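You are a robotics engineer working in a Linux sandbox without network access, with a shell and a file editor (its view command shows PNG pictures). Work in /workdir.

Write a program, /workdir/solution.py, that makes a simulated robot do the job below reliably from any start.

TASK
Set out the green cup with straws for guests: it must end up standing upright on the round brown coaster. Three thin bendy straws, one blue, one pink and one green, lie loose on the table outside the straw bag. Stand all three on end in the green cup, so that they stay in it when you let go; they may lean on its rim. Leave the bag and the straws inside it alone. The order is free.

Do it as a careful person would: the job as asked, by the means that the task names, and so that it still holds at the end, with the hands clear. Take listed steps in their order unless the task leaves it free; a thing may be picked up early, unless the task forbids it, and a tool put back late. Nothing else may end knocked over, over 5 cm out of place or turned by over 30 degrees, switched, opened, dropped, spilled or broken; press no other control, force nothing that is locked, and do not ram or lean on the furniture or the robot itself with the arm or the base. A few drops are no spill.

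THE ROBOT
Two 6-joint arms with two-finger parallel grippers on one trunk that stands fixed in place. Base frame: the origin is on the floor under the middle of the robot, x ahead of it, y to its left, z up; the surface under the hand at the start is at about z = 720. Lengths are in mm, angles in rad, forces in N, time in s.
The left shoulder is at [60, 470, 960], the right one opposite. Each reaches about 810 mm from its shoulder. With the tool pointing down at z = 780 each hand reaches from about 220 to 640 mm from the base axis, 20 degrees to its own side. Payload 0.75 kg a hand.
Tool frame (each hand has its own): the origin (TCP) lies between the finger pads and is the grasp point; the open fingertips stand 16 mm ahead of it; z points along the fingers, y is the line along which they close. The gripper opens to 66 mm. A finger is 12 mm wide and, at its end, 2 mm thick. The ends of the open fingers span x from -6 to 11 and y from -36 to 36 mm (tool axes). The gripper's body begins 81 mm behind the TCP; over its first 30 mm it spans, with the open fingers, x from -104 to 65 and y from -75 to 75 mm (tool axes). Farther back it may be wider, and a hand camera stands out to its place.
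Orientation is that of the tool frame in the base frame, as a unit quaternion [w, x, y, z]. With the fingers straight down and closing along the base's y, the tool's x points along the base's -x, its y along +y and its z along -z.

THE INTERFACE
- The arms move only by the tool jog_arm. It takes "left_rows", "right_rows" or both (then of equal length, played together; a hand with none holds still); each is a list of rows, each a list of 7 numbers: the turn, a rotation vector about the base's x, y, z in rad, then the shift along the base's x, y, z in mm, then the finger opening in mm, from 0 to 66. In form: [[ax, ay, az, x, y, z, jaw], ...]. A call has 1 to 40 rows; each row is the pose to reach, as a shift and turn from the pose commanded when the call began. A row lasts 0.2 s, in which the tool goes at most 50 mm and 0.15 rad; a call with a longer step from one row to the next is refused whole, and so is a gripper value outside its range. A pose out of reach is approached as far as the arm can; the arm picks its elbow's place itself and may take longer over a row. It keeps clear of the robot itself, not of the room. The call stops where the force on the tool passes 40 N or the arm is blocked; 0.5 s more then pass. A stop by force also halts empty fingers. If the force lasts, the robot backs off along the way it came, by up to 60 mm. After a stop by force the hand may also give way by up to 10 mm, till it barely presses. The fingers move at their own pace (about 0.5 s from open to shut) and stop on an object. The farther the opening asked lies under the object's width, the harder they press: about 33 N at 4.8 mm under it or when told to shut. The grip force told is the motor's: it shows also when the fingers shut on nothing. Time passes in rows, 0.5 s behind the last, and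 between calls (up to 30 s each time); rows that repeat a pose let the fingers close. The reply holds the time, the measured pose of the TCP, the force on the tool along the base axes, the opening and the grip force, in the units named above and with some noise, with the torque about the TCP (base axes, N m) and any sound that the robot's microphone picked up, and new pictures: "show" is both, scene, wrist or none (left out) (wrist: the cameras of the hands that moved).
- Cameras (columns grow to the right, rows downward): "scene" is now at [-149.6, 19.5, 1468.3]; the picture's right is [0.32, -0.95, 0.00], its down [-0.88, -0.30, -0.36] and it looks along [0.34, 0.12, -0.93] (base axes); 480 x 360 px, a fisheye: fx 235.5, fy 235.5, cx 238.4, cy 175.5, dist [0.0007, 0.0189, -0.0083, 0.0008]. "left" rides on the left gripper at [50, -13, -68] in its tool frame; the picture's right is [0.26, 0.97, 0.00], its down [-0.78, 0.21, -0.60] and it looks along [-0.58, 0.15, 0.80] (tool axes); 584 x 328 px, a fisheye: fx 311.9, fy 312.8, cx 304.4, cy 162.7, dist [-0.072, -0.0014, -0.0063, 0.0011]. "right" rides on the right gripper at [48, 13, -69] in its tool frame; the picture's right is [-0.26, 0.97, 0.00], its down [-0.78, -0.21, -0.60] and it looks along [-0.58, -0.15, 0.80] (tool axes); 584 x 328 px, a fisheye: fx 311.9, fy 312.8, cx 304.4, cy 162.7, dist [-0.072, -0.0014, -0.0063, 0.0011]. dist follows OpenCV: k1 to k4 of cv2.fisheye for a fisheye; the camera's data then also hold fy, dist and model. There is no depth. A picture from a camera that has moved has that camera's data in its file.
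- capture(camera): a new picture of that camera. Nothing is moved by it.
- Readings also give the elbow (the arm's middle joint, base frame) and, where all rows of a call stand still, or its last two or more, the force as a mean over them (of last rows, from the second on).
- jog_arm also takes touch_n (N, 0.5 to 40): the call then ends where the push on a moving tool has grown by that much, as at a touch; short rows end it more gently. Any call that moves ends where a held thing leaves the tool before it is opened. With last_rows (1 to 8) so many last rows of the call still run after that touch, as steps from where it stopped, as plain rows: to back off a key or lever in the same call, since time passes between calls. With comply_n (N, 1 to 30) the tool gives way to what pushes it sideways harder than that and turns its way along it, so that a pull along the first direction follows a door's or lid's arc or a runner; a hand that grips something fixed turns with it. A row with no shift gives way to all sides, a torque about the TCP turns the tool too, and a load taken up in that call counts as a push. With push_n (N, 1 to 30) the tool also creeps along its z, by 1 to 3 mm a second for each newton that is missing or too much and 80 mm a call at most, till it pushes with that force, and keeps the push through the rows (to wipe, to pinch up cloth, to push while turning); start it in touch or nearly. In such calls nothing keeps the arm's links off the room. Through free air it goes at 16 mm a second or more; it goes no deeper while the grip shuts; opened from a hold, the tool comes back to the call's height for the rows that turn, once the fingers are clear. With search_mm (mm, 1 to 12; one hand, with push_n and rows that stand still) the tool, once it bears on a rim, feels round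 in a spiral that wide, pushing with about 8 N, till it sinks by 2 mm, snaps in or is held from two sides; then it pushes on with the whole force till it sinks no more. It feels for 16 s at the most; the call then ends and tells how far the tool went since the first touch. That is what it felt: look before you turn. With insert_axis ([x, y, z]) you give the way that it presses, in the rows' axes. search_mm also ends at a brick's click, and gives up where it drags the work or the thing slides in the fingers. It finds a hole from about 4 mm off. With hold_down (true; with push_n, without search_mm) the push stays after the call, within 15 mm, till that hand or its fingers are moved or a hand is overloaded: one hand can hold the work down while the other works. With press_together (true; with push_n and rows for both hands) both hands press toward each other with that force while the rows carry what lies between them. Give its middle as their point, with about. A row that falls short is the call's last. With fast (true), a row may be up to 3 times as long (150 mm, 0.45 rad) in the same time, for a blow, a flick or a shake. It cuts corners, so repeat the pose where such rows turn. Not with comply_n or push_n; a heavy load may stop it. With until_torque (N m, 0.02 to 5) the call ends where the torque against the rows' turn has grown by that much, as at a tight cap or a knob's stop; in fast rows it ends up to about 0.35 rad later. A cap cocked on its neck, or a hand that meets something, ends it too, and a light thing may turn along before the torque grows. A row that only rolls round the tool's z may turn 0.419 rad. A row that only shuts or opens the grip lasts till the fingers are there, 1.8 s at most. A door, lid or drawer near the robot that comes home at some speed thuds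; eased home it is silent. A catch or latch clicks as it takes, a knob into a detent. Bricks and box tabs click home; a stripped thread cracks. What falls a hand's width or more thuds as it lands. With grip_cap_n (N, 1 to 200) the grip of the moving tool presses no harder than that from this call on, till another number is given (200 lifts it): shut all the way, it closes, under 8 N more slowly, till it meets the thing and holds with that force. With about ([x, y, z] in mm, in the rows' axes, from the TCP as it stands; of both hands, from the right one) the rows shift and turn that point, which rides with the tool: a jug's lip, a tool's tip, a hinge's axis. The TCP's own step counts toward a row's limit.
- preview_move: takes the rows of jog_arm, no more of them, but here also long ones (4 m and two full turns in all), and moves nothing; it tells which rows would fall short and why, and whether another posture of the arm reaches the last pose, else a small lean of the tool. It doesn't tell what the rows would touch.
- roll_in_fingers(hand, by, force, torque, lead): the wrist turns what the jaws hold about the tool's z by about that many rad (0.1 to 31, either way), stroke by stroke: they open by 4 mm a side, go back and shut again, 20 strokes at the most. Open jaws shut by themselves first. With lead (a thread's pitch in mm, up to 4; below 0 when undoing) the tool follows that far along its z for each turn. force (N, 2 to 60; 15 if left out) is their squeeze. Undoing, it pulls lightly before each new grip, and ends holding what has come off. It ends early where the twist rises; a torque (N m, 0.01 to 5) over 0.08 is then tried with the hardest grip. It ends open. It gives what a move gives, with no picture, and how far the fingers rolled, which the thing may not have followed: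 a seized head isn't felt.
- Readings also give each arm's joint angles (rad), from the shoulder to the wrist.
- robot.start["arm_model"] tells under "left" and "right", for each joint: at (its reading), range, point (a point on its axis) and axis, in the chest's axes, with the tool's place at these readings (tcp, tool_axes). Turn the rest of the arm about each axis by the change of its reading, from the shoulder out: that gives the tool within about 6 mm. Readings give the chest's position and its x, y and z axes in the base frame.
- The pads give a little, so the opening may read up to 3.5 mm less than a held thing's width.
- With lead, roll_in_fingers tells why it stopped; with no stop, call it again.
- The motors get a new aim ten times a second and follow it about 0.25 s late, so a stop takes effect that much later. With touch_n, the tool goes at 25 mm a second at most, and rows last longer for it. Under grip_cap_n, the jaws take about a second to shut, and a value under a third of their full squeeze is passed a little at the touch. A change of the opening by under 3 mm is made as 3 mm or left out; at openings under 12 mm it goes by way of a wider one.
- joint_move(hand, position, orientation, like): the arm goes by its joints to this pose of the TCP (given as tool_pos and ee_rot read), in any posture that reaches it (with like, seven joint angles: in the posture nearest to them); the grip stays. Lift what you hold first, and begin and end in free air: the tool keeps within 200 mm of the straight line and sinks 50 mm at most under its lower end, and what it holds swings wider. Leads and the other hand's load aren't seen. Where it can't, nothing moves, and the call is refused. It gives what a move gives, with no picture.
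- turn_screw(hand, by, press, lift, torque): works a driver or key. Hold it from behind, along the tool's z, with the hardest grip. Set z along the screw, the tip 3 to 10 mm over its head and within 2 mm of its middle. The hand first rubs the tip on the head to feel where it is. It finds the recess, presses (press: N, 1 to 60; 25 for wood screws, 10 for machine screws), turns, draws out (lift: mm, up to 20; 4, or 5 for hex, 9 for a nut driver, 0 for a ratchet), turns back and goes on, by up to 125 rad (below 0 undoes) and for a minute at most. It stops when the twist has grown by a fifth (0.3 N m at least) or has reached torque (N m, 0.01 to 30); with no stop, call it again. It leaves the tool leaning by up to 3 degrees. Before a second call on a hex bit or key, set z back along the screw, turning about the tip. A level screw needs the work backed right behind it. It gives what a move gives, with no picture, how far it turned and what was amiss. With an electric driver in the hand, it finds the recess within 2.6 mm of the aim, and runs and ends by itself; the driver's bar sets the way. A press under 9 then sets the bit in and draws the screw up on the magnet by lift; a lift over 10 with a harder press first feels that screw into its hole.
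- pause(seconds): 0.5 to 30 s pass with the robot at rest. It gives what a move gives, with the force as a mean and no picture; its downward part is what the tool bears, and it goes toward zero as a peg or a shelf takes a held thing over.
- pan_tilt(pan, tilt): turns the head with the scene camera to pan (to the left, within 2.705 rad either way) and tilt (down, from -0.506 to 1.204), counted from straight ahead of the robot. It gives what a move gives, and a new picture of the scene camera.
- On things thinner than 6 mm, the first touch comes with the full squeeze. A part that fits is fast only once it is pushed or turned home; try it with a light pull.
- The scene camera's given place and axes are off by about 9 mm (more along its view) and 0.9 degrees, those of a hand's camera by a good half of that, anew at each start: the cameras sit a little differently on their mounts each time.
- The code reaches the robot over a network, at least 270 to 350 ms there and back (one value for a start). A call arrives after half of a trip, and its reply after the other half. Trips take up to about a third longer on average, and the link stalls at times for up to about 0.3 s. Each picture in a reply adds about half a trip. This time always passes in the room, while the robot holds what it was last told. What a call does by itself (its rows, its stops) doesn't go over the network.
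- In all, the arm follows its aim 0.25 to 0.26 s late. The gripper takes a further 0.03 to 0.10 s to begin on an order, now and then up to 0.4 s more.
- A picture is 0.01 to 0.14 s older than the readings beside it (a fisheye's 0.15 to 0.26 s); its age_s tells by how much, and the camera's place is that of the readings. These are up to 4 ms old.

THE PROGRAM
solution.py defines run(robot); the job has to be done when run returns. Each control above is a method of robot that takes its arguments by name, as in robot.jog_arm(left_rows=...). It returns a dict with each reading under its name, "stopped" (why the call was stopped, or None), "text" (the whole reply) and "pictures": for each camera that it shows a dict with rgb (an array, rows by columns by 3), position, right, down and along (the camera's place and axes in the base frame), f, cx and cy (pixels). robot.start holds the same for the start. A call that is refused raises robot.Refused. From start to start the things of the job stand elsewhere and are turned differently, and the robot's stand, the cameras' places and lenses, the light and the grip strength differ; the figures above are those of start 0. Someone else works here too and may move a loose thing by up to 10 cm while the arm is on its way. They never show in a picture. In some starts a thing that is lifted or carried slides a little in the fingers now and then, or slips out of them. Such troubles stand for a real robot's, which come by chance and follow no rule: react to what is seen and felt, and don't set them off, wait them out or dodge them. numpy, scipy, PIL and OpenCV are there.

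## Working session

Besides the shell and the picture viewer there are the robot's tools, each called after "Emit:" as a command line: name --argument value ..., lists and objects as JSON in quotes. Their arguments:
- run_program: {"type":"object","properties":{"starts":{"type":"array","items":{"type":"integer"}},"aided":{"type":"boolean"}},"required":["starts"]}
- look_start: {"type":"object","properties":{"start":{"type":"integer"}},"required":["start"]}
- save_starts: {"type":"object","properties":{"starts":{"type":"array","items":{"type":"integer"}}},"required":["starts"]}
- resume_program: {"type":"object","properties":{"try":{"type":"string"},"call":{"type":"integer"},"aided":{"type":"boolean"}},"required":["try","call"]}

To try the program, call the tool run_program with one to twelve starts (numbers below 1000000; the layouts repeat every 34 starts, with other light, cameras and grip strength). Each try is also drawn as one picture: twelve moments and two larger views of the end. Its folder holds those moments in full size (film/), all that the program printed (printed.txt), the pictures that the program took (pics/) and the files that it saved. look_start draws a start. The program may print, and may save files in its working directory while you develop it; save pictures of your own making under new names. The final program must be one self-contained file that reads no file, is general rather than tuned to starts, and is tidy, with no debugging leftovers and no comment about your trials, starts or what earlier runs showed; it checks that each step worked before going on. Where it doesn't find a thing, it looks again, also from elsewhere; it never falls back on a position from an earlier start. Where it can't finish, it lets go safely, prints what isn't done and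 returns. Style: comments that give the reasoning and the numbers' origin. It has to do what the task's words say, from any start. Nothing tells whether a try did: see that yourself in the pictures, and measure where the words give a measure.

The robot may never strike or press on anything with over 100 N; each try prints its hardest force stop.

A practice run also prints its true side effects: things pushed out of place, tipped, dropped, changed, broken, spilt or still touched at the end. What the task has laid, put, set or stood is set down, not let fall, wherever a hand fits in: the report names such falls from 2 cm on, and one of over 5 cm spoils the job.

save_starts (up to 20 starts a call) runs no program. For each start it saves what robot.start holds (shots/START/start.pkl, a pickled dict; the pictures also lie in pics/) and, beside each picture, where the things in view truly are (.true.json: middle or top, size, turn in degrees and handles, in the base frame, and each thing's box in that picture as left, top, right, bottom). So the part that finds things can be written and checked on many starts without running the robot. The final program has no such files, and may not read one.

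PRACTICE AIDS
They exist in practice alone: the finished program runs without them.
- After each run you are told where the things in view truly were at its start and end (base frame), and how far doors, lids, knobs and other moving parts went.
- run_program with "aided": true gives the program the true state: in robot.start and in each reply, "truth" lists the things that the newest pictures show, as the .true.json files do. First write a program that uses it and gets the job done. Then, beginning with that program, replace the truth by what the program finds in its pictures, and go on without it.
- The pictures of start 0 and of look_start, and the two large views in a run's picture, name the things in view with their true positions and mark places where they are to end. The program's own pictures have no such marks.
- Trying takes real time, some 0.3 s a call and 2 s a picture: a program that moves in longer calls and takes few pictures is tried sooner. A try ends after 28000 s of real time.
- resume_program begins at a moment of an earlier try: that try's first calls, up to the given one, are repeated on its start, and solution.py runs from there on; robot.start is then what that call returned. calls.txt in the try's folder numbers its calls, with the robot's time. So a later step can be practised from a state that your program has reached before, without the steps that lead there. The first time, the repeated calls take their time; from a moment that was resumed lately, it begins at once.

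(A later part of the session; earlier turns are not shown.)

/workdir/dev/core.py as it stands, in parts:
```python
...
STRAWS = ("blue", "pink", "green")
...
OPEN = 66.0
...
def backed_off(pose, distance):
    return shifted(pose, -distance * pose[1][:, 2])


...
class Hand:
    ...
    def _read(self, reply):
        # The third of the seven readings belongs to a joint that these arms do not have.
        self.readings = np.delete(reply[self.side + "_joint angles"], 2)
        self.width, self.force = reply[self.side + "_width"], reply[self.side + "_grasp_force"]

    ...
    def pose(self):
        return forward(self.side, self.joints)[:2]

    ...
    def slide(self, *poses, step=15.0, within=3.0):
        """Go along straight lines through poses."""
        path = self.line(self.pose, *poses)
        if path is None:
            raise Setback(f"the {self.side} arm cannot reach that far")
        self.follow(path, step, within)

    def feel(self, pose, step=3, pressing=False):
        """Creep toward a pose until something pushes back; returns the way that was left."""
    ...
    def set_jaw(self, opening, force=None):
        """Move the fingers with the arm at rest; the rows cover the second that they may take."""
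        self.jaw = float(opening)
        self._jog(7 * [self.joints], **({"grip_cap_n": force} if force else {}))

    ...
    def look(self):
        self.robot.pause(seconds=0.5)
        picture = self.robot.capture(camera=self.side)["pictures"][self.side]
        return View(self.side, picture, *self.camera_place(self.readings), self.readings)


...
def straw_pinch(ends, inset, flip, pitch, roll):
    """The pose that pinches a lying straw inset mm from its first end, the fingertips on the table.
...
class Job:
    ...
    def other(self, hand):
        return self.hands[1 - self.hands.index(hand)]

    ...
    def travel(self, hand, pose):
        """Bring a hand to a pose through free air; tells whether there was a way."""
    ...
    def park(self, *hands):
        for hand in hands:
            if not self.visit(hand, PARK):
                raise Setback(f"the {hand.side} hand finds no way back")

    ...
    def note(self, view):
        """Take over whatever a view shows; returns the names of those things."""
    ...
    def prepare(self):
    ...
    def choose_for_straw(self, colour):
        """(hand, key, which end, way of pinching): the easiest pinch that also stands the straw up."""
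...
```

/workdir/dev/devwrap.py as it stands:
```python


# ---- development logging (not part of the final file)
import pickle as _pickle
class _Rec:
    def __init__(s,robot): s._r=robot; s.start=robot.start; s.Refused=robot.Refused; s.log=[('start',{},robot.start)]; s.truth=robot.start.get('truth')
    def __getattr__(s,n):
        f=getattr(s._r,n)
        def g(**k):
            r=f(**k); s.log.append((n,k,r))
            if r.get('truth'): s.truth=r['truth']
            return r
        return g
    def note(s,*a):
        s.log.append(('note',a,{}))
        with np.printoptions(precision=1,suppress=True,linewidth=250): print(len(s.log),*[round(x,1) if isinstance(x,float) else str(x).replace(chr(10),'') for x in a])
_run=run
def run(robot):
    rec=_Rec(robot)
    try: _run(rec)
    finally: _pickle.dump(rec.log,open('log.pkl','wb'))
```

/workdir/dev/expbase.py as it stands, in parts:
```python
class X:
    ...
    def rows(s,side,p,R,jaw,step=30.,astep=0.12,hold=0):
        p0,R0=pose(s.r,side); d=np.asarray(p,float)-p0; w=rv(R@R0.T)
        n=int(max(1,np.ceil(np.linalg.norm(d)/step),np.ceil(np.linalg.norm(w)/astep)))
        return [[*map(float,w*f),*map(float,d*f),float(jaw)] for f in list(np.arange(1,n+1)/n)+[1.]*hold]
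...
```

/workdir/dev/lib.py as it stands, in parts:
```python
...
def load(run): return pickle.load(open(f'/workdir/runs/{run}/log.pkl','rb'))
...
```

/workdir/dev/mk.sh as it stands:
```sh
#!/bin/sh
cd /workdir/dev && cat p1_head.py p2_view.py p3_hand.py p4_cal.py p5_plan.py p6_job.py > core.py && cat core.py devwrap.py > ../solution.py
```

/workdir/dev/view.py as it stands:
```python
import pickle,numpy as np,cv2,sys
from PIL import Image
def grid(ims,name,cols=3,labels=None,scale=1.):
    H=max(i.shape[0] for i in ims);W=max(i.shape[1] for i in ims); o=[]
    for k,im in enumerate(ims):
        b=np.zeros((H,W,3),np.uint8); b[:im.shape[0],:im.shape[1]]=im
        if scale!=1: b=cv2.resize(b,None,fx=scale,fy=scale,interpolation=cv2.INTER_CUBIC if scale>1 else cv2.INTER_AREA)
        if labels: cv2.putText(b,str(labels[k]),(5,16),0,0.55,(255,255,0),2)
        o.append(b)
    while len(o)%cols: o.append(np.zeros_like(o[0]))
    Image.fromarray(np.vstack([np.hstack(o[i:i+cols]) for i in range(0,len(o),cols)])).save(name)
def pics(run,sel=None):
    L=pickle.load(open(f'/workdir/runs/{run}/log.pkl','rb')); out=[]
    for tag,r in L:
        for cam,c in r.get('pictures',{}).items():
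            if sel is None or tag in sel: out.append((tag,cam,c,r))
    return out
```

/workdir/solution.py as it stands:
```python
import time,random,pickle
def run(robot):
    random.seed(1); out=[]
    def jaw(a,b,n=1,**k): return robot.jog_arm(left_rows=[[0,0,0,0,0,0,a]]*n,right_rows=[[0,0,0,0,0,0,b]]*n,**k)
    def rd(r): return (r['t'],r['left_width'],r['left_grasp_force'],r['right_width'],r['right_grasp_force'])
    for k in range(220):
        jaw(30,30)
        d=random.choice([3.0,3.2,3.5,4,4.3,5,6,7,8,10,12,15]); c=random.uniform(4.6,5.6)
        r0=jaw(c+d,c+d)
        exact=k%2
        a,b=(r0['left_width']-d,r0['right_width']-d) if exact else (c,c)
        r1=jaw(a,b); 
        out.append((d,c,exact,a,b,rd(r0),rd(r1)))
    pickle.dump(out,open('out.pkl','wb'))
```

View /workdir/m0.png

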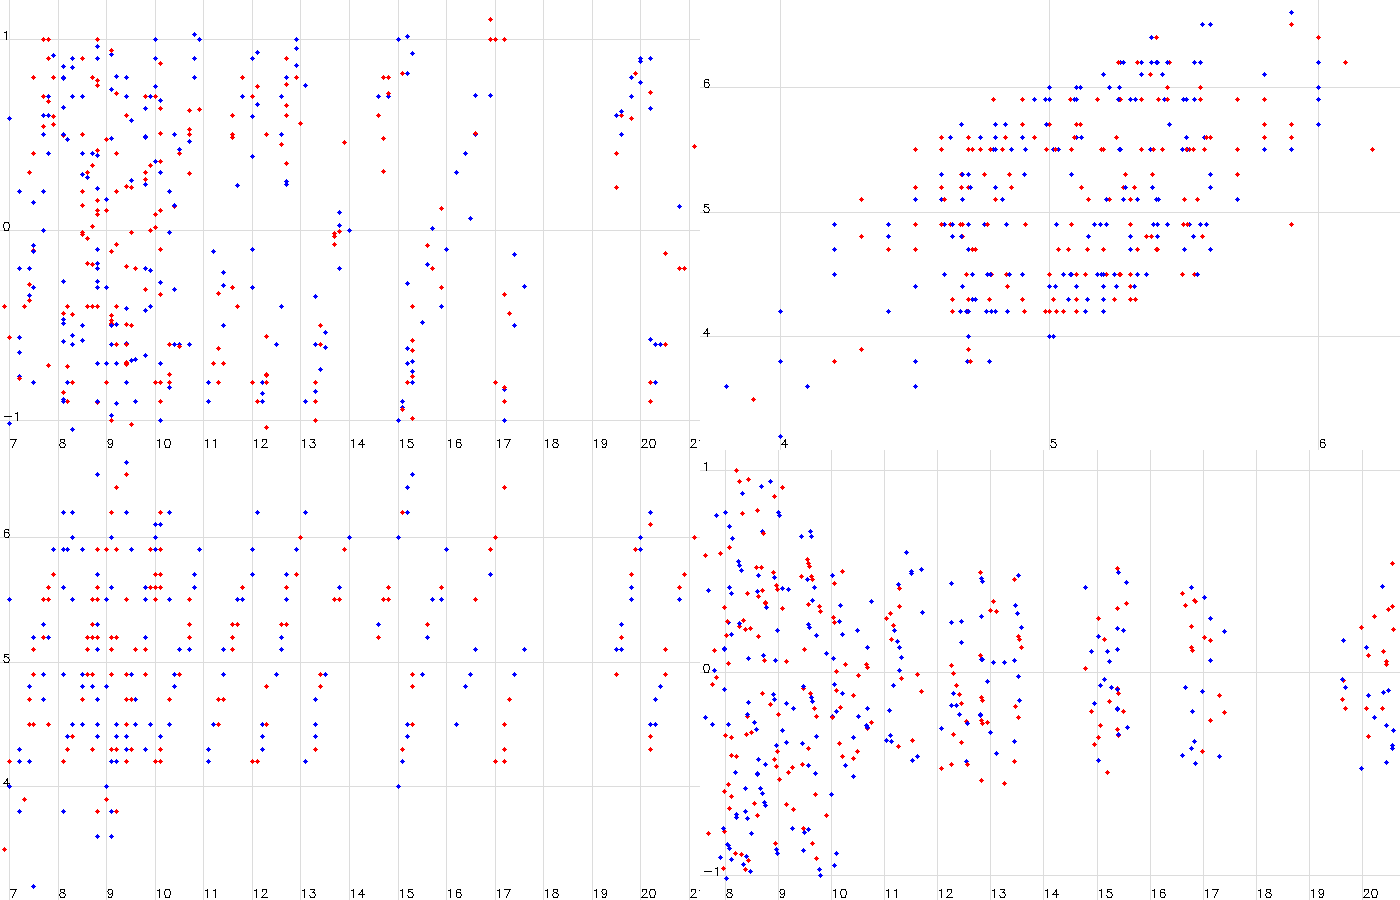

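```bash
cd /workdir/dev; cat > e7.py <<'E'
def state(robot,mid):
    T=robot.capture(camera='scene')['truth']; T=T['things'] if isinstance(T,dict) else T
    T=[t for t in T if t['name']=='short bendy straw']
    if not T: return None
    t=min(T,key=lambda t:math.dist(t['centre'][:2],mid[:2]))
    return t if math.dist(t['centre'][:2],mid[:2])<40 else None
def run(robot):
    job = Job(robot); job.prepare(); job.insertion_plans=lambda *a:[(0,0)]
    def jaw(hand,a):
        hand.jaw=float(a); hand._read(robot.jog_arm(**{hand.side+'_rows':[[0,0,0,0,0,0,float(a)]]*2}))
    for mode,colour in enumerate(STRAWS):
      try:
        hand, key, order, way = job.choose_for_straw(colour)
        ends = job.lying[colour][::order]
        job.park(job.other(hand))
        job.travel(hand, backed_off(straw_pinch(ends, *way), 90)); job.note(hand.look())
        ends = min(job.lying[colour], job.lying[colour][::-1], key=lambda e: math.dist(e[0], ends[0]))
        grip = straw_pinch(ends, *way); hand.set_jaw(20)
        hand.feel(backed_off(grip, 35), 8); hand.feel(backed_off(grip, 12)); hand.feel(backed_off(grip, -4), pressing=True); hand.set_jaw(20)
        o=[]; crushed=False
        for lo,hi in 8*[(4.9,5.7)]+4*[(4.5,4.95)]+3*[(4.0,4.5)]+2*[(3.4,4.0)]+[(2.6,3.4)]:
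            for k in range(12):
                jaw(hand,16); w0=hand.width; p=lo+(2*w0-lo)%2
                if p<hi: break
                jaw(hand,8+(2*w0)%2)
            else: o.append('stuck'); continue
            jaw(hand,p); o.append(f'{k}|{p:.1f}:{hand.width}/{hand.force}')
            if hand.force<1.0 or hand.width<4:
                s=state(robot,ends.mean(0))
                if s is None or s['centre'][2]<722.6: o.append('CRUSHED' if s else '?'); 
                if s and s['centre'][2]<722.6: break
        print(mode,hand.side,*o)
        hand.set_jaw(20); hand.slide(backed_off(grip,60),within=10); hand.set_jaw(OPEN)
      except Setback as e: print(e)
E
./mk.sh; cat core.py e7.py devwrap.py > ../solution.py
```

```text
(no output)
```

Emit:
run_program --starts '[6,2]' --aided true

```text
start 6: the program ran to its end; ended at 250 s after 119 calls; force stops 0; side effects: spare straw broken; spare straw broken; spare straw broken; picture: runs/015_start6/film.png
truly, at the start (base frame, mm): green straw cup middle [609.0, 166.0, 772.0], turned -102.0 degrees; coaster middle [492.0, -28.0, 723.0], turned -47.0 degrees; short bendy straw middle [365.0, 156.0, 723.0], turned -72.0 degrees; short bendy straw middle [321.0, -25.0, 723.0], turned -4.0 degrees; short bendy straw middle [294.0, -190.0, 723.0], turned -90.0 degrees; near loop of the green cup middle [574.0, 206.0, 793.0], turned to 0.0 degrees (shut 0.0, open 160.0); tumbler middle [544.0, -300.0, 766.0], turned -90.0 degrees; tumbler middle [654.0, -290.0, 766.0], turned -90.0 degrees; straw bag middle [704.0, 332.0, 731.0]
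truly, at the end (base frame, mm): green straw cup middle [609.0, 166.0, 772.0], turned -102.0 degrees; coaster middle [492.0, -28.0, 723.0], turned -47.0 degrees; short bendy straw middle [366.0, 155.0, 722.0], turned -72.0 degrees; green cup top [601.0, 167.0, 724.0], turned -102.0 degrees; short bendy straw middle [322.0, -19.0, 722.0], turned -4.0 degrees; short bendy straw middle [298.0, -190.0, 722.0], turned -90.0 degrees; tumbler middle [544.0, -300.0, 766.0], turned -90.0 degrees; tumbler middle [654.0, -290.0, 766.0], turned -90.0 degrees; teaspoon middle [524.0, -420.0, 727.0], turned -10.0 degrees; far loop of the green cup middle [628.0, 128.0, 793.0], turned to 0.0 degrees (shut 0.0, open 160.0); near loop of the green cup middle [574.0, 206.0, 793.0], turned to 0.0 degrees (shut 0.0, open 160.0)
truly, parts that move: near loop of the green cup turns from 0 (shut) to 160 (open) degrees: 0 at the start, 0 to 0 on the way, 0 at the end; far loop of the green cup turns from 0 (shut) to 160 (open) degrees: 0 at the start, 0 to 0 on the way, 0 at the end
0 left 0|5.0:5.7/0.6 CRUSHED
1 right 6|5.4:4.8/0.4 CRUSHED
2 right 3|5.0:5.1/0.1 CRUSHED

start 2: the program ran to its end; ended at 269 s after 132 calls; force stops 0; side effects: spare straw broken; spare straw broken; spare straw broken; picture: runs/015_start2/film.png
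truly, at the start (base frame, mm): green straw cup middle [678.0, 142.0, 772.0], turned 141.0 degrees; coaster middle [481.0, -5.0, 723.0], turned 63.0 degrees; short bendy straw middle [386.0, 235.0, 723.0], turned 69.0 degrees; green cup top [682.0, 149.0, 724.0], turned 141.0 degrees; short bendy straw middle [341.0, 38.0, 723.0], turned 50.0 degrees; short bendy straw middle [292.0, -140.0, 723.0], turned -90.0 degrees; tumbler middle [542.0, -250.0, 766.0], turned -90.0 degrees; straw bag middle [654.0, 382.0, 731.0]; tumbler middle [652.0, -240.0, 766.0], turned -90.0 degrees; teaspoon middle [522.0, -370.0, 727.0], turned -10.0 degrees
truly, at the end (base frame, mm): green straw cup middle [678.0, 142.0, 772.0], turned 141.0 degrees; coaster middle [481.0, -5.0, 723.0], turned 63.0 degrees; short bendy straw middle [386.0, 235.0, 722.0], turned 68.0 degrees; short bendy straw middle [343.0, 36.0, 722.0], turned 50.0 degrees; short bendy straw middle [294.0, -139.0, 722.0], turned -91.0 degrees; tumbler middle [542.0, -250.0, 766.0], turned -90.0 degrees; teaspoon middle [522.0, -370.0, 727.0], turned -10.0 degrees; tumbler middle [652.0, -240.0, 766.0], turned -90.0 degrees; tumbler middle [657.0, -340.0, 766.0], turned -90.0 degrees
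truly, parts that move: far loop of the green cup turns from 0 (shut) to 160 (open) degrees: 0 at the start, 0 to 0 on the way, 0 at the end
0 left 2|5.0:6.1/4.2 2|5.4:6.1/0.1 CRUSHED
1 left 0|5.6:6.7/3.8 3|5.0:5.5/2.4 0|5.0:5.8/2.5 2|5.4:5.2/0.1 CRUSHED
2 right 1|5.4:5.8/0.2 CRUSHED
```

```bash
cd /workdir/dev; cat > q.py <<'E'
exec(open('lib.py').read())
for run in ('015_start6','015_start2'):
  L=load(run); tp=0
  for i,(n,k,r) in enumerate(L):
    if 't' in r: dt=r['t']-tp; tp=r['t']
    if n=='capture' and i>60: print('  cap',k['camera'],[t['centre'][2] for t in r['truth'] if t['name']=='short bendy straw']); 
    if n!='jog_arm': continue
    s='left' if 'left_rows' in k else 'right'; rows=k[s+'_rows']
    if len(rows)==2 and rows[0][:6]==[0]*6: print(f"{rows[0][6]:.1f}>{r[s+'_width']}/{r[s+'_grasp_force']}({dt:.1f} z{r[s+'_tool_pos'][2]} F{r[s+'_contact_force'][2]})",end=' ')
E
python q.py
```

```text
16.0>16.5/0.2(1.2 z735.7 F11.9) 5.0>5.7/0.6(1.8 z735.6 F0.6)   cap scene [722.0, 723.0, 723.0]
  cap right [722.0, 723.0, 723.0]
16.0>17.0/3.9(1.5 z734.2 F10.6) 8.0>9.0/3.4(1.5 z734.1 F11.9) 16.0>16.2/1.3(1.5 z734.3 F9.9) 8.4>9.9/3.6(1.2 z734.2 F10.8) 16.0>16.2/0.6(1.4 z734.2 F8.2) 8.4>9.6/3.5(1.5 z734.0 F10.0) 16.0>15.9/1.1(1.2 z734.4 F7.2) 9.8>10.1/1.9(1.5 z734.2 F8.5) 16.0>16.0/0.2(1.4 z734.4 F7.4) 8.0>8.7/2.7(1.4 z734.3 F9.5) 16.0>15.3/0.1(1.4 z734.4 F7.6) 8.6>8.8/0.7(1.5 z734.3 F6.6) 16.0>15.7/0.0(1.4 z734.4 F6.9) 5.4>4.8/0.4(1.8 z734.2 F0.6)   cap scene [722.0, 722.0, 723.0]
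  cap right [722.0, 722.0, 723.0]
16.0>15.9/0.0(1.3 z734.4 F6.7) 9.8>9.6/0.0(1.5 z734.5 F7.1) 16.0>15.3/0.0(1.4 z734.5 F7.7) 8.6>9.4/2.1(1.4 z734.5 F6.5) 16.0>16.2/0.2(1.5 z734.7 F4.9) 8.4>8.7/0.1(1.4 z734.5 F5.2) 16.0>15.5/0.2(1.5 z734.5 F6.9) 5.0>5.1/0.1(1.7 z734.5 F0.6)   cap scene [722.0, 722.0, 722.0]
16.0>17.1/2.5(1.2 z737.1 F10.1) 8.2>9.3/2.9(1.4 z737.0 F11.0) 16.0>17.1/2.2(1.4 z736.9 F11.5) 8.2>9.0/2.6(1.5 z736.9 F9.7) 16.0>16.5/1.4(1.2 z737.0 F8.9) 5.0>6.1/4.2(1.5 z737.0 F9.7) 16.0>16.2/1.0(1.4 z737.1 F7.7) 8.4>9.6/3.3(1.4 z736.9 F10.8) 16.0>15.9/1.1(1.4 z737.2 F7.8) 9.8>10.4/2.3(1.5 z737.0 F10.7) 16.0>15.7/0.9(1.2 z737.1 F7.9) 5.4>6.1/0.1(1.8 z737.0 F7.3)   cap scene [722.0, 723.0, 723.0]
  cap left [722.0, 723.0, 723.0]
16.0>16.8/4.7(1.3 z736.8 F11.8) 5.6>6.7/3.8(1.5 z736.8 F12.5) 16.0>15.9/1.8(1.4 z737.0 F8.9) 9.8>10.1/0.6(1.4 z736.9 F6.9) 16.0>16.2/0.1(1.5 z737.1 F6.7) 8.4>8.4/0.3(1.4 z737.0 F7.6) 16.0>16.2/0.0(1.4 z737.1 F5.5) 8.4>8.4/0.1(1.5 z737.1 F5.6) 16.0>16.5/0.2(1.4 z737.1 F6.9) 5.0>5.5/2.4(1.5 z736.7 F5.4) 16.0>16.5/0.0(1.2 z736.8 F6.7) 5.0>5.8/2.5(1.4 z736.7 F6.1) 16.0>15.4/0.1(1.4 z737.0 F7.5) 8.8>9.0/0.1(1.3 z736.9 F7.0) 16.0>15.9/0.1(1.4 z737.0 F6.7) 9.8>9.9/0.1(1.2 z737.0 F4.4) 16.0>15.7/0.0(1.4 z737.0 F6.4) 5.4>5.2/0.1(2.0 z736.9 F6.8)   cap scene [722.0, 722.0, 723.0]
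  cap right [722.0, 722.0, 723.0]
16.0>15.9/1.4(1.3 z737.0 F9.2) 9.8>10.7/2.4(1.4 z737.0 F9.3) 16.0>15.7/0.3(1.4 z737.2 F9.2) 5.4>5.8/0.2(1.7 z737.0 F10.0)   cap scene [722.0, 722.0, 722.0]
```

```bash
cd /workdir/dev; cat > q.py <<'E'
exec(open('lib.py').read())
for run in ('015_start6','015_start2'):
  L=load(run); tp=0
  for i,(n,k,r) in enumerate(L):
    if 't' in r: dt=r['t']-tp; tp=r['t']
    if n!='jog_arm': continue
    s='left' if 'left_rows' in k else 'right'; rows=k[s+'_rows']
    if len(rows)==2 and rows[0][:6]==[0]*6 and rows[0][6]<6:
        p=L[i-1][2]
        print(i,f"{p[s+'_width']} {rows[0][6]:.1f}>{r[s+'_width']}/{r[s+'_grasp_force']} {dt:.1f}",r['stopped'],p[s+'_tool_pos'],r[s+'_tool_pos'],p[s+'_contact_force'],r[s+'_contact_force'],[x for x in r if x not in p], [l for l in r['text'].split('\n') if not l.startswith(('left','right','chest','head','t:'))])
E
python q.py; cat ../runs/015_start6/calls.txt | sed -n '62,70p' | cut -c1-250
```

```text
62 16.5 5.0>5.7/0.6 1.8 stopped in row 1 (left hand): the held thing left the tool; the commanded pose is now the measured one [388.1, 79.0, 735.7] [389.2, 78.5, 735.6] [-10.0, 12.7, 11.9] [-1.1, 1.0, 0.6] ['stopped in row 1 (left hand)'] ['stopped in row 1 (left hand): the held thing left the tool; the commanded pose is now the measured one']
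94 15.7 5.4>4.8/0.4 1.8 stopped in row 2 (right hand): the held thing left the tool; the commanded pose is now the measured one [392.4, -20.3, 734.4] [392.4, -21.1, 734.2] [-5.9, -6.0, 6.9] [6.6, 9.9, 0.6] ['stopped in row 2 (right hand)'] ['stopped in row 2 (right hand): the held thing left the tool; the commanded pose is now the measured one']
115 15.5 5.0>5.1/0.1 1.7 stopped in row 1 (right hand): the held thing left the tool; the commanded pose is now the measured one [295.1, -106.0, 734.5] [295.6, -105.9, 734.5] [0.8, 2.2, 6.9] [-3.1, -2.7, 0.6] ['stopped in row 1 (right hand)'] ['stopped in row 1 (right hand): the held thing left the tool; the commanded pose is now the measured one']
69 16.5 5.0>6.1/4.2 1.5 None [361.0, 177.4, 737.0] [360.2, 177.2, 737.0] [-1.8, 3.3, 8.9] [-6.8, 6.6, 9.7] [] []
75 15.7 5.4>6.1/0.1 1.8 None [361.2, 176.5, 737.1] [361.6, 176.1, 737.0] [-2.2, 1.4, 7.9] [-3.2, 2.7, 7.3] [] []
93 16.8 5.6>6.7/3.8 1.5 None [385.5, 97.0, 736.8] [385.9, 96.6, 736.8] [-5.1, 4.9, 11.8] [-5.1, 3.7, 12.5] [] []
101 16.5 5.0>5.5/2.4 1.5 None [389.0, 94.3, 737.1] [388.2, 94.7, 736.7] [6.4, -9.2, 6.9] [-7.7, 8.7, 5.4] [] []
103 16.5 5.0>5.8/2.5 1.4 None [388.6, 94.5, 736.8] [388.1, 94.5, 736.7] [0.9, -2.1, 6.7] [-3.9, 5.3, 6.1] [] []
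109 15.7 5.4>5.2/0.1 2.0 None [389.1, 94.0, 737.0] [388.4, 94.9, 736.9] [5.2, -6.0, 6.4] [0.6, -0.9, 6.8] [] []
128 15.7 5.4>5.8/0.2 1.7 None [297.8, -222.3, 737.2] [297.3, -221.1, 737.0] [-2.7, -2.7, 9.2] [-2.4, -1.4, 10.0] [] []
62 136.6 s jog_arm
63 136.9 s capture
64 139.5 s jog_arm
65 141.4 s jog_arm
66 144.1 s jog_arm
67 149.0 s jog_arm
68 151.5 s jog_arm
69 160.3 s jog_arm
70 161.6 s jog_arm
```

```bash
cd /workdir/dev; python - <<'E'
s=open('e7.py').read()
s=s.replace("for lo,hi in 8*[(4.9,5.7)]+4*[(4.5,4.95)]+3*[(4.0,4.5)]+2*[(3.4,4.0)]+[(2.6,3.4)]:","""for k in range(8):
            jaw(hand,16); jaw(hand,9.5)
            if hand.force<0.5: break
        for lo,hi in 10*[[(3.7,4.3),(4.3,4.85),(3.0,3.7)][mode]]:""")
s=s.replace("hand.jaw=float(a); hand._read(robot.jog_arm(**{hand.side+'_rows':[[0,0,0,0,0,0,float(a)]]*2}))","hand.jaw=float(a); r=robot.jog_arm(**{hand.side+'_rows':[[0,0,0,0,0,0,float(a)]]*2}); hand._read(r); hand.dt=r['t']-getattr(hand,'t',0); hand.t=r['t']; hand.st='S' if r['stopped'] else ''")
s=s.replace("o.append(f'{k}|{p:.1f}:{hand.width}/{hand.force}')","o.append(f'{w0}|{p:.1f}:{hand.width}/{hand.force}({hand.dt:.1f}{hand.st})')")
open('e7.py','w').write(s)
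E
cat core.py e7.py devwrap.py > ../solution.py
```

```text
(no output)
```

Emit:
run_program --starts '[6,2]' --aided true

```text
start 6: the program ran to its end; ended at 274 s after 133 calls; force stops 0; side effects: spare straw broken; spare straw broken; spare straw broken; picture: runs/016_start6/film.png
truly, at the start (base frame, mm): green straw cup middle [609.0, 166.0, 772.0], turned -102.0 degrees; coaster middle [492.0, -28.0, 723.0], turned -47.0 degrees; short bendy straw middle [365.0, 156.0, 723.0], turned -72.0 degrees; short bendy straw middle [321.0, -25.0, 723.0], turned -4.0 degrees; short bendy straw middle [294.0, -190.0, 723.0], turned -90.0 degrees; near loop of the green cup middle [574.0, 206.0, 793.0], turned to 0.0 degrees (shut 0.0, open 160.0); tumbler middle [544.0, -300.0, 766.0], turned -90.0 degrees; tumbler middle [654.0, -290.0, 766.0], turned -90.0 degrees; straw bag middle [704.0, 332.0, 731.0]
truly, at the end (base frame, mm): green straw cup middle [609.0, 166.0, 772.0], turned -102.0 degrees; coaster middle [492.0, -28.0, 723.0], turned -47.0 degrees; short bendy straw middle [366.0, 156.0, 722.0], turned -72.0 degrees; green cup top [601.0, 167.0, 724.0], turned -102.0 degrees; short bendy straw middle [322.0, -21.0, 722.0], turned -4.0 degrees; short bendy straw middle [296.0, -190.0, 722.0], turned -89.0 degrees; tumbler middle [544.0, -300.0, 766.0], turned -90.0 degrees; tumbler middle [654.0, -290.0, 766.0], turned -90.0 degrees; teaspoon middle [524.0, -420.0, 727.0], turned -10.0 degrees; far loop of the green cup middle [628.0, 128.0, 793.0], turned to 0.0 degrees (shut 0.0, open 160.0); near loop of the green cup middle [574.0, 206.0, 793.0], turned to 0.0 degrees (shut 0.0, open 160.0)
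truly, parts that move: near loop of the green cup turns from 0 (shut) to 160 (open) degrees: 0 at the start, 0 to 0 on the way, 0 at the end; far loop of the green cup turns from 0 (shut) to 160 (open) degrees: 0 at the start, 0 to 0 on the way, 0 at the end
0 left 16.0|4.0:4.4/0.0(1.2S) CRUSHED
1 right 15.3|4.6:5.2/0.5(1.7S) CRUSHED
2 right 15.6|3.2:3.6/0.5(1.8S) CRUSHED

start 2: the program ran to its end; ended at 272 s after 138 calls; force stops 0; side effects: spare straw broken; spare straw broken; spare straw broken; picture: runs/016_start2/film.png
truly, at the start (base frame, mm): green straw cup middle [678.0, 142.0, 772.0], turned 141.0 degrees; coaster middle [481.0, -5.0, 723.0], turned 63.0 degrees; short bendy straw middle [386.0, 235.0, 723.0], turned 69.0 degrees; green cup top [682.0, 149.0, 724.0], turned 141.0 degrees; short bendy straw middle [341.0, 38.0, 723.0], turned 50.0 degrees; short bendy straw middle [292.0, -140.0, 723.0], turned -90.0 degrees; tumbler middle [542.0, -250.0, 766.0], turned -90.0 degrees; straw bag middle [654.0, 382.0, 731.0]; tumbler middle [652.0, -240.0, 766.0], turned -90.0 degrees; teaspoon middle [522.0, -370.0, 727.0], turned -10.0 degrees
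truly, at the end (base frame, mm): green straw cup middle [678.0, 142.0, 772.0], turned 141.0 degrees; coaster middle [481.0, -5.0, 723.0], turned 63.0 degrees; short bendy straw middle [385.0, 235.0, 722.0], turned 69.0 degrees; short bendy straw middle [345.0, 35.0, 722.0], turned 50.0 degrees; short bendy straw middle [295.0, -140.0, 722.0], turned -90.0 degrees; tumbler middle [542.0, -250.0, 766.0], turned -90.0 degrees; teaspoon middle [522.0, -370.0, 727.0], turned -10.0 degrees; tumbler middle [652.0, -240.0, 766.0], turned -90.0 degrees; tumbler middle [657.0, -340.0, 766.0], turned -90.0 degrees
truly, parts that move: far loop of the green cup turns from 0 (shut) to 160 (open) degrees: 0 at the start, 0 to 0 on the way, 0 at the end
0 left 15.9|3.8:4.6/0.0(1.7S) CRUSHED
1 left 15.4|4.8:5.8/1.5(1.7S) 15.4|4.8:5.2/0.1(1.4) CRUSHED
2 right 14.5|3.0:2.9/2.1(1.9S) 16.5|3.0:3.2/1.5(1.4) CRUSHED
```

```bash
cd /workdir/dev; cat > e8.py <<'E'
def state(robot,mid):
    T=robot.capture(camera='scene')['truth']; T=T['things'] if isinstance(T,dict) else T
    T=[t for t in T if t['name']=='short bendy straw']
    if not T: return None
    t=min(T,key=lambda t:math.dist(t['centre'][:2],mid[:2]))
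    return t if math.dist(t['centre'][:2],mid[:2])<40 else None
def run(robot):
    job = Job(robot); job.prepare(); job.insertion_plans=lambda *a:[(0,0)]
    def raw(hand,zs,a=None):
        if a is not None: hand.jaw=float(a)
        r=robot.jog_arm(**{hand.side+'_rows':[[0,0,0,0,0,float(z),hand.jaw] for z in zs]}); hand._read(r); hand.F=r[hand.side+'_contact_force'][2]; hand.st='S' if r['stopped'] else ''
        return f'{hand.width}/{hand.force}{hand.st}'
    for mode,colour in enumerate(STRAWS):
      try:
        hand, key, order, way = job.choose_for_straw(colour)
        ends = job.lying[colour][::order]
        job.park(job.other(hand))
        job.travel(hand, backed_off(straw_pinch(ends, *way), 90)); job.note(hand.look())
        ends = min(job.lying[colour], job.lying[colour][::-1], key=lambda e: math.dist(e[0], ends[0]))
        grip = straw_pinch(ends, *way); hand.set_jaw(22)
        hand.feel(backed_off(grip, 35), 8); hand.feel(backed_off(grip, 12)); hand.feel(backed_off(grip, -2), pressing=True)
        D=(12,18,24)[mode]
        print(mode,hand.side,np.round(way,2))
        for rep in range(4):
            o=[raw(hand,np.linspace(0,-D,9)[1:]),f'F{hand.F}']
            for k in range(10):
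                o.append(raw(hand,[0,0],(12,11,10,9.3)[k%4] if k%2==0 else 17)); w0=hand.width; p=4.5+(2*w0-9.9-4.5)%2
                if p<5.4 and w0>10.2 and k%2==0: break
            o+=[f'F{hand.F} aim {p:.1f}:',raw(hand,[0,0],p),'ease']
            for part in range(3): o.append(raw(hand,np.linspace(0,D/3,5)[1:]))
            o.append(raw(hand,np.linspace(0,16,6)[1:])); o.append(f'z{(hand.pose[0]-grip[0])[2]:.1f}')
            held=hand.force>0.7
            raw(hand,np.linspace(0,-16,6)[1:]); o.append(raw(hand,[0,0],17))
            if not held:
                s=state(robot,ends.mean(0))
                o.append('?' if s is None else 'CRUSHED' if s['centre'][2]<722.6 else 'intact')
            print('   ',*o)
            if o[-1]=='CRUSHED': break
        hand.lead*=0; hand.set_jaw(20); hand.slide(backed_off(grip,60),within=10); hand.set_jaw(OPEN)
      except Setback as e: print(e)
E
cat core.py e8.py devwrap.py > ../solution.py
```

```text
(no output)
```

Emit:
run_program --starts '[6,2]' --aided true

```text
start 6: the program ran to its end; ended at 259 s after 123 calls; force stops 3, the hardest at 44 N; side effects: spare straw broken; spare straw broken; spare straw broken; picture: runs/017_start6/film.png
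truly, at the start (base frame, mm): green straw cup middle [609.0, 166.0, 772.0], turned -102.0 degrees; coaster middle [492.0, -28.0, 723.0], turned -47.0 degrees; short bendy straw middle [365.0, 156.0, 723.0], turned -72.0 degrees; short bendy straw middle [321.0, -25.0, 723.0], turned -4.0 degrees; short bendy straw middle [294.0, -190.0, 723.0], turned -90.0 degrees; near loop of the green cup middle [574.0, 206.0, 793.0], turned to 0.0 degrees (shut 0.0, open 160.0); tumbler middle [544.0, -300.0, 766.0], turned -90.0 degrees; tumbler middle [654.0, -290.0, 766.0], turned -90.0 degrees; straw bag middle [704.0, 332.0, 731.0]
truly, at the end (base frame, mm): green straw cup middle [609.0, 166.0, 772.0], turned -102.0 degrees; coaster middle [492.0, -28.0, 723.0], turned -47.0 degrees; short bendy straw middle [367.0, 158.0, 722.0], turned -73.0 degrees; green cup top [601.0, 167.0, 724.0], turned -102.0 degrees; short bendy straw middle [321.0, -27.0, 722.0], turned -5.0 degrees; short bendy straw middle [292.0, -190.0, 722.0], turned -89.0 degrees; tumbler middle [544.0, -300.0, 766.0], turned -90.0 degrees; tumbler middle [654.0, -290.0, 766.0], turned -90.0 degrees; teaspoon middle [524.0, -420.0, 727.0], turned -10.0 degrees; far loop of the green cup middle [628.0, 128.0, 793.0], turned to 0.0 degrees (shut 0.0, open 160.0); near loop of the green cup middle [574.0, 206.0, 793.0], turned to 0.0 degrees (shut 0.0, open 160.0)
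truly, parts that move: near loop of the green cup turns from 0 (shut) to 160 (open) degrees: 0 at the start, 0 to 0 on the way, 0 at the end; far loop of the green cup turns from 0 (shut) to 160 (open) degrees: 0 at the start, 0 to 0 on the way, 0 at the end
0 left [25. -1.  0.  0.]
    20.7/0.0 F34.1 15.9/0.1S 16.4/0.1 10.4/0.1 F0.5 aim 4.9: 4.8/0.0S ease 4.8/0.1 4.8/0.0 4.8/0.1 4.8/0.0 z16.7 16.8/0.1 CRUSHED
1 right [25.  1.  0.  0.]
    20.9/0.1S F3.6 12.3/1.1 F1.8 aim 4.7: 4.5/0.0S ease 4.5/0.1 4.5/0.0 4.5/0.0 4.5/0.1 z18.9 16.6/0.0 CRUSHED
2 right [25. -1.  0.  0.]
    21.6/0.1S F1.8 11.6/0.0 F1.0 aim 5.3: 4.9/0.1 ease 4.9/0.1 4.9/0.1 4.9/0.1 4.9/0.0 z29.8 17.0/0.0 CRUSHED

start 2: the program ran to its end; ended at 463 s after 253 calls; force stops 3, the hardest at 40 N; side effects: none; picture: runs/017_start2/film.png
truly, at the start (base frame, mm): green straw cup middle [678.0, 142.0, 772.0], turned 141.0 degrees; coaster middle [481.0, -5.0, 723.0], turned 63.0 degrees; short bendy straw middle [386.0, 235.0, 723.0], turned 69.0 degrees; green cup top [682.0, 149.0, 724.0], turned 141.0 degrees; short bendy straw middle [341.0, 38.0, 723.0], turned 50.0 degrees; short bendy straw middle [292.0, -140.0, 723.0], turned -90.0 degrees; tumbler middle [542.0, -250.0, 766.0], turned -90.0 degrees; straw bag middle [654.0, 382.0, 731.0]; tumbler middle [652.0, -240.0, 766.0], turned -90.0 degrees; teaspoon middle [522.0, -370.0, 727.0], turned -10.0 degrees
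truly, at the end (base frame, mm): green straw cup middle [678.0, 142.0, 772.0], turned 141.0 degrees; coaster middle [481.0, -5.0, 723.0], turned 63.0 degrees; short bendy straw middle [383.0, 236.0, 723.0], turned 69.0 degrees; short bendy straw middle [339.0, 41.0, 723.0], turned 50.0 degrees; short bendy straw middle [296.0, -139.0, 723.0], turned -91.0 degrees; tumbler middle [542.0, -250.0, 766.0], turned -90.0 degrees; teaspoon middle [522.0, -370.0, 727.0], turned -10.0 degrees; tumbler middle [652.0, -240.0, 766.0], turned -90.0 degrees; tumbler middle [657.0, -340.0, 766.0], turned -90.0 degrees
truly, parts that move: far loop of the green cup turns from 0 (shut) to 160 (open) degrees: 0 at the start, 0 to 0 on the way, 0 at the end
0 left [25.  1.  0.  0.]
    22.6/4.0S F4.2 12.5/0.5 F1.2 aim 5.1: 5.8/1.8 ease 5.8/2.0 5.8/1.7 5.8/2.0 5.8/1.6 z16.9 16.8/0.1
    16.8/0.0 F6.1 11.6/0.1 F4.6 aim 5.3: 5.5/0.3 ease 5.5/0.3 5.5/0.1 5.5/0.0 5.5/0.1 z16.7 17.4/0.1 intact
    17.4/0.1 F6.1 12.5/0.1 F6.3 aim 5.1: 4.9/0.0 ease 4.9/0.1 4.9/0.1 4.9/0.2 4.9/0.1 z16.1 16.8/0.1 intact
    16.8/0.0 F5.4 11.9/0.1 16.8/0.0 9.6/0.0 16.5/0.0 11.6/0.0 F4.3 aim 5.3: 5.5/1.2 ease 5.5/2.1 5.5/1.8 5.5/0.5 5.2/0.0 z16.9 17.1/0.0 intact
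1 left [25.  1.  0.  0.]
    20.9/0.1S F3.5 12.2/0.0 17.1/0.0 10.1/0.0 17.1/0.0 12.2/0.1 17.1/0.1 10.1/0.1 17.1/0.0 12.2/0.1 17.1/0.2 F0.0 aim 6.3: 6.4/0.5 ease 6.4/0.2 6.4/0.8 6.4/0.1 6.4/0.8 z18.7 17.4/0.1
    17.4/0.2 F5.5 12.5/0.1 F4.5 aim 5.1: 4.9/0.1 ease 4.9/0.0 4.9/0.0 4.9/0.0 4.9/0.1 z19.4 16.8/0.1 intact
    16.8/0.0 F5.8 11.9/0.0 16.8/0.1 9.6/0.1 16.5/0.0 11.6/0.1 F4.9 aim 5.3: 5.2/0.1 ease 5.2/0.0 5.2/0.0 5.2/0.1 5.2/0.1 z18.2 17.1/0.1 intact
    17.1/0.1 F5.3 12.2/0.0 17.1/0.1 10.1/0.0 17.1/0.0 12.2/0.0 17.1/0.1 10.1/0.1 17.1/0.0 12.2/0.1 17.1/0.0 F3.5 aim 6.3: 6.4/0.2 ease 6.4/0.1 6.1/0.0 6.1/0.1 6.1/0.1 z18.4 17.1/0.1 intact
2 right [25.  1.  0.  0.]
    22.0/0.1S F1.1 12.2/0.0 17.1/0.1 10.1/0.1 17.1/0.0 12.2/0.1 17.1/0.1 9.9/0.1 17.1/0.0 11.9/0.1 17.1/0.1 F-1.7 aim 6.3: 6.4/0.7 ease 6.4/0.5 6.4/0.9 6.4/1.0 6.4/0.5 z32.3 17.4/0.0 intact
    17.4/0.0 F6.9 12.2/0.1 17.4/0.1 10.4/0.1 F6.0 aim 4.9: 5.2/2.0 ease 4.9/1.2 4.6/0.0 4.6/0.0 4.6/0.1 z32.3 16.5/0.2 intact
    16.5/0.0 F6.9 11.6/0.1 F5.8 aim 5.3: 5.8/2.1 ease 5.2/0.1 5.2/0.1 5.2/0.1 5.2/0.1 z31.8 17.1/0.0 intact
    17.1/0.1 F5.8 12.2/0.6 17.1/0.0 10.1/0.1 17.1/0.0 12.2/0.1 17.1/0.0 10.1/0.0 17.1/0.1 12.2/0.1 17.1/0.0 F4.9 aim 6.3: 6.7/0.1 ease 6.7/0.1 6.7/0.1 6.7/0.1 6.7/0.7 z31.6 16.5/0.0 intact
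```

```bash
cd /workdir/dev; cat > e8.py <<'E'
def state(robot,mid):
    T=robot.capture(camera='scene')['truth']; T=T['things'] if isinstance(T,dict) else T
    T=[t for t in T if t['name']=='short bendy straw']
    if not T: return None
    t=min(T,key=lambda t:math.dist(t['centre'][:2],mid[:2]))
    return t if math.dist(t['centre'][:2],mid[:2])<40 else None
def run(robot):
    job = Job(robot); job.prepare(); job.insertion_plans=lambda *a:[(0,0)]
    def raw(hand,zs,a=None,**k):
        if a is not None: hand.jaw=float(a)
        r=robot.jog_arm(**{hand.side+'_rows':[[0,0,0,0,0,float(z),hand.jaw] for z in zs]},**k); hand._read(r); hand.F=r[hand.side+'_contact_force']; hand.st='S' if r['stopped'] else ''
        return f'{hand.width}/{hand.force}{hand.st}'+f'[{hand.F[2]:.0f},{math.hypot(*hand.F[:2]):.0f}]'
    for mode,colour in enumerate(STRAWS):
      try:
        hand, key, order, way = job.choose_for_straw(colour)
        ends = job.lying[colour][::order]
        job.park(job.other(hand))
        job.travel(hand, backed_off(straw_pinch(ends, *way), 90)); job.note(hand.look())
        ends = min(job.lying[colour], job.lying[colour][::-1], key=lambda e: math.dist(e[0], ends[0]))
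        grip = straw_pinch(ends, *way); hand.set_jaw(22)
        hand.feel(backed_off(grip, 35), 8); hand.feel(backed_off(grip, 12)); hand.feel(backed_off(grip, -2), pressing=True)
        print(mode,hand.side,np.round(way,2))
        pos=lambda: 'p%.0f,%.0f,%.1f'%tuple((hand.pose[0]-grip[0])@grip[1])
        for rep in range(3):
            o=[pos()]; K={'push_n':(10,16)[mode]} if mode<2 else {}
            if mode<2: o.append(raw(hand,[0]*6,**K))
            else:
                for k in range(8):
                    o.append(raw(hand,[-1,-2,-2]))
                    if hand.F[2]>17: break
            o.append(pos())
            for k in range(7):
                o.append(raw(hand,[0,0],(12,11,10,9.3)[k//2] if k%2==0 else 17,**K)); w0=hand.width; p=4.3+(2*w0-9.9-4.3)%2
                if p<5.5 and w0>10.2 and k%2==0: break
            o+=[pos(),f'aim {p:.1f}:',raw(hand,[0,0],p,**K),'ease']
            for part in range(4): o.append(raw(hand,np.linspace(0,2,4)[1:]))
            o.append(pos()); o.append(raw(hand,np.linspace(0,12,5)[1:])); o.append(pos())
            held=hand.force>0.7
            hand.lead*=0; hand.feel(backed_off(grip,0)); o.append(raw(hand,[0,0],17))
            if not held:
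                s=state(robot,ends.mean(0))
                o.append('?' if s is None else 'CRUSHED' if s['centre'][2]<722.6 else 'intact')
            print('   ',*o)
            if o[-1]=='CRUSHED': break
        hand.lead*=0; hand.set_jaw(20); hand.slide(backed_off(grip,60),within=10); hand.set_jaw(OPEN)
      except Setback as e: print(e)
E
cat core.py e8.py devwrap.py > ../solution.py
```

```text
(no output)
```

Emit:
run_program --starts '[6]' --aided true

```text
start 6: the program ran to its end; ended at 268 s after 130 calls; force stops 1, the hardest at 40 N; side effects: spare straw broken; spare straw broken; spare straw broken; picture: runs/018_start6/film.png
truly, at the start (base frame, mm): green straw cup middle [609.0, 166.0, 772.0], turned -102.0 degrees; coaster middle [492.0, -28.0, 723.0], turned -47.0 degrees; short bendy straw middle [365.0, 156.0, 723.0], turned -72.0 degrees; short bendy straw middle [321.0, -25.0, 723.0], turned -4.0 degrees; short bendy straw middle [294.0, -190.0, 723.0], turned -90.0 degrees; near loop of the green cup middle [574.0, 206.0, 793.0], turned to 0.0 degrees (shut 0.0, open 160.0); tumbler middle [544.0, -300.0, 766.0], turned -90.0 degrees; tumbler middle [654.0, -290.0, 766.0], turned -90.0 degrees; straw bag middle [704.0, 332.0, 731.0]
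truly, at the end (base frame, mm): green straw cup middle [609.0, 166.0, 772.0], turned -102.0 degrees; coaster middle [492.0, -28.0, 723.0], turned -47.0 degrees; short bendy straw middle [367.0, 154.0, 722.0], turned -72.0 degrees; green cup top [601.0, 167.0, 724.0], turned -102.0 degrees; short bendy straw middle [321.0, -23.0, 722.0], turned -5.0 degrees; short bendy straw middle [295.0, -189.0, 722.0], turned -89.0 degrees; tumbler middle [544.0, -300.0, 766.0], turned -90.0 degrees; tumbler middle [654.0, -290.0, 766.0], turned -90.0 degrees; far loop of the green cup middle [628.0, 128.0, 793.0], turned to 0.0 degrees (shut 0.0, open 160.0); teaspoon middle [524.0, -420.0, 727.0], turned -10.0 degrees; near loop of the green cup middle [574.0, 206.0, 793.0], turned to 0.0 degrees (shut 0.0, open 160.0)
truly, parts that move: near loop of the green cup turns from 0 (shut) to 160 (open) degrees: 0 at the start, 0 to 0 on the way, 0 at the end; far loop of the green cup turns from 0 (shut) to 160 (open) degrees: 0 at the start, 0 to 0 on the way, 0 at the end
0 left [25. -1.  0.  0.]
    p1,-0,-2.5 21.3/0.1[16,11] p0,0,-3.0 12.3/0.0[17,9] p0,2,-3.0 aim 4.7: 5.6/0.0S[-1,0] ease 5.6/0.0[-1,5] 5.6/0.0[-3,5] 5.6/0.1[-5,5] 5.6/0.1[-5,6] p0,3,-4.0 5.6/0.0[-10,18] p2,1,-8.6 16.6/0.0[1,0] CRUSHED
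1 right [25.  1.  0.  0.]
    p-1,-2,-0.3 23.3/3.4S[4,13] p-1,-4,-1.1 12.3/1.0[5,6] p1,-4,-1.1 aim 4.7: 4.9/0.0S[-2,7] ease 4.9/0.1[-2,13] 4.9/0.1[-2,5] 4.9/0.0[-4,8] 4.9/0.0[-5,14] p0,-4,-1.1 4.9/0.0[-10,23] p-2,-2,-5.5 17.2/0.0[-2,6] CRUSHED
2 right [25. -1.  0.  0.]
    p1,-1,-0.1 21.1/0.2[16,22] 20.7/0.1[21,24] p1,-2,-0.3 13.1/4.8[18,18] 17.6/1.6[17,19] 12.7/3.9[23,13] p-0,-3,-0.4 aim 5.5: 6.9/4.8[19,17] ease 5.7/1.3[15,10] 5.7/1.6[15,10] 5.7/0.9[7,1] 5.5/1.1[5,8] p-2,-2,-0.4 5.3/0.0[-8,6] p2,0,-0.4 17.3/0.1[-8,15] CRUSHED
```

```bash
cd /workdir/dev; cat > e8.py <<'E'
def state(robot,mid):
    T=robot.capture(camera='scene')['truth']; T=T['things'] if isinstance(T,dict) else T
    T=[t for t in T if t['name']=='short bendy straw']
    if not T: return None
    t=min(T,key=lambda t:math.dist(t['centre'][:2],mid[:2]))
    return t if math.dist(t['centre'][:2],mid[:2])<40 else None
def run(robot):
    job = Job(robot); job.prepare(); job.insertion_plans=lambda *a:[(0,0)]
    def raw(hand,zs,a=None,**k):
        if a is not None: hand.jaw=float(a)
        r=robot.jog_arm(**{hand.side+'_rows':[[0,0,0,0,0,float(z),hand.jaw] for z in zs]},**k); hand._read(r); hand.F=r[hand.side+'_contact_force']; hand.st='S' if r['stopped'] else ''
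        return f'{hand.width}/{hand.force}{hand.st}'+f'[{hand.F[2]:.0f}]'
    for mode,colour in enumerate(STRAWS):
      try:
        hand, key, order, way = job.choose_for_straw(colour)
        ends = job.lying[colour][::order]
        job.park(job.other(hand))
        job.travel(hand, backed_off(straw_pinch(ends, *way), 90)); job.note(hand.look())
        ends = min(job.lying[colour], job.lying[colour][::-1], key=lambda e: math.dist(e[0], ends[0]))
        grip = straw_pinch(ends, *way); hand.set_jaw(22)
        hand.feel(backed_off(grip, 35), 8); hand.feel(backed_off(grip, 12)); hand.feel(backed_off(grip, -2), pressing=True)
        print(mode,hand.side,np.round(way,2))
        pos=lambda: 'p%.0f,%.0f,%.1f'%tuple((hand.pose[0]-grip[0])@grip[1])
        def st():
            s=state(robot,ends.mean(0)); robot.capture(camera=hand.side)
            return '?' if s is None else f"z{s['centre'][2]:.0f}"
        o=[pos()]
        for k in range(10):
            o.append(raw(hand,[0,0],16)); o.append(raw(hand,[0,0],(11,10,9.3)[k%3])); w0=hand.width; p=4.6+(2*w0-9.9-4.6)%2
            if hand.force>4.5:
                if p<5.5 and p+hand.force/3.8>6.4 and w0>10.2: break
            else: raw(hand,[-1,-2])
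        o+=[pos(),st(),f'aim {p:.1f}:',raw(hand,[0,0],p),st(),'ease']
        for part in range(14):
            o.append(raw(hand,np.linspace(0,2,4)[1:])+st())
            if 'z722' in o[-1]: break
        o.append(pos())
        print('   ',*o)
        hand.lead*=0; hand.set_jaw(20); hand.slide(backed_off(grip,60),within=10); hand.set_jaw(OPEN)
      except Setback as e: print(e)
E
cat core.py e8.py devwrap.py > ../solution.py
```

```text
(no output)
```

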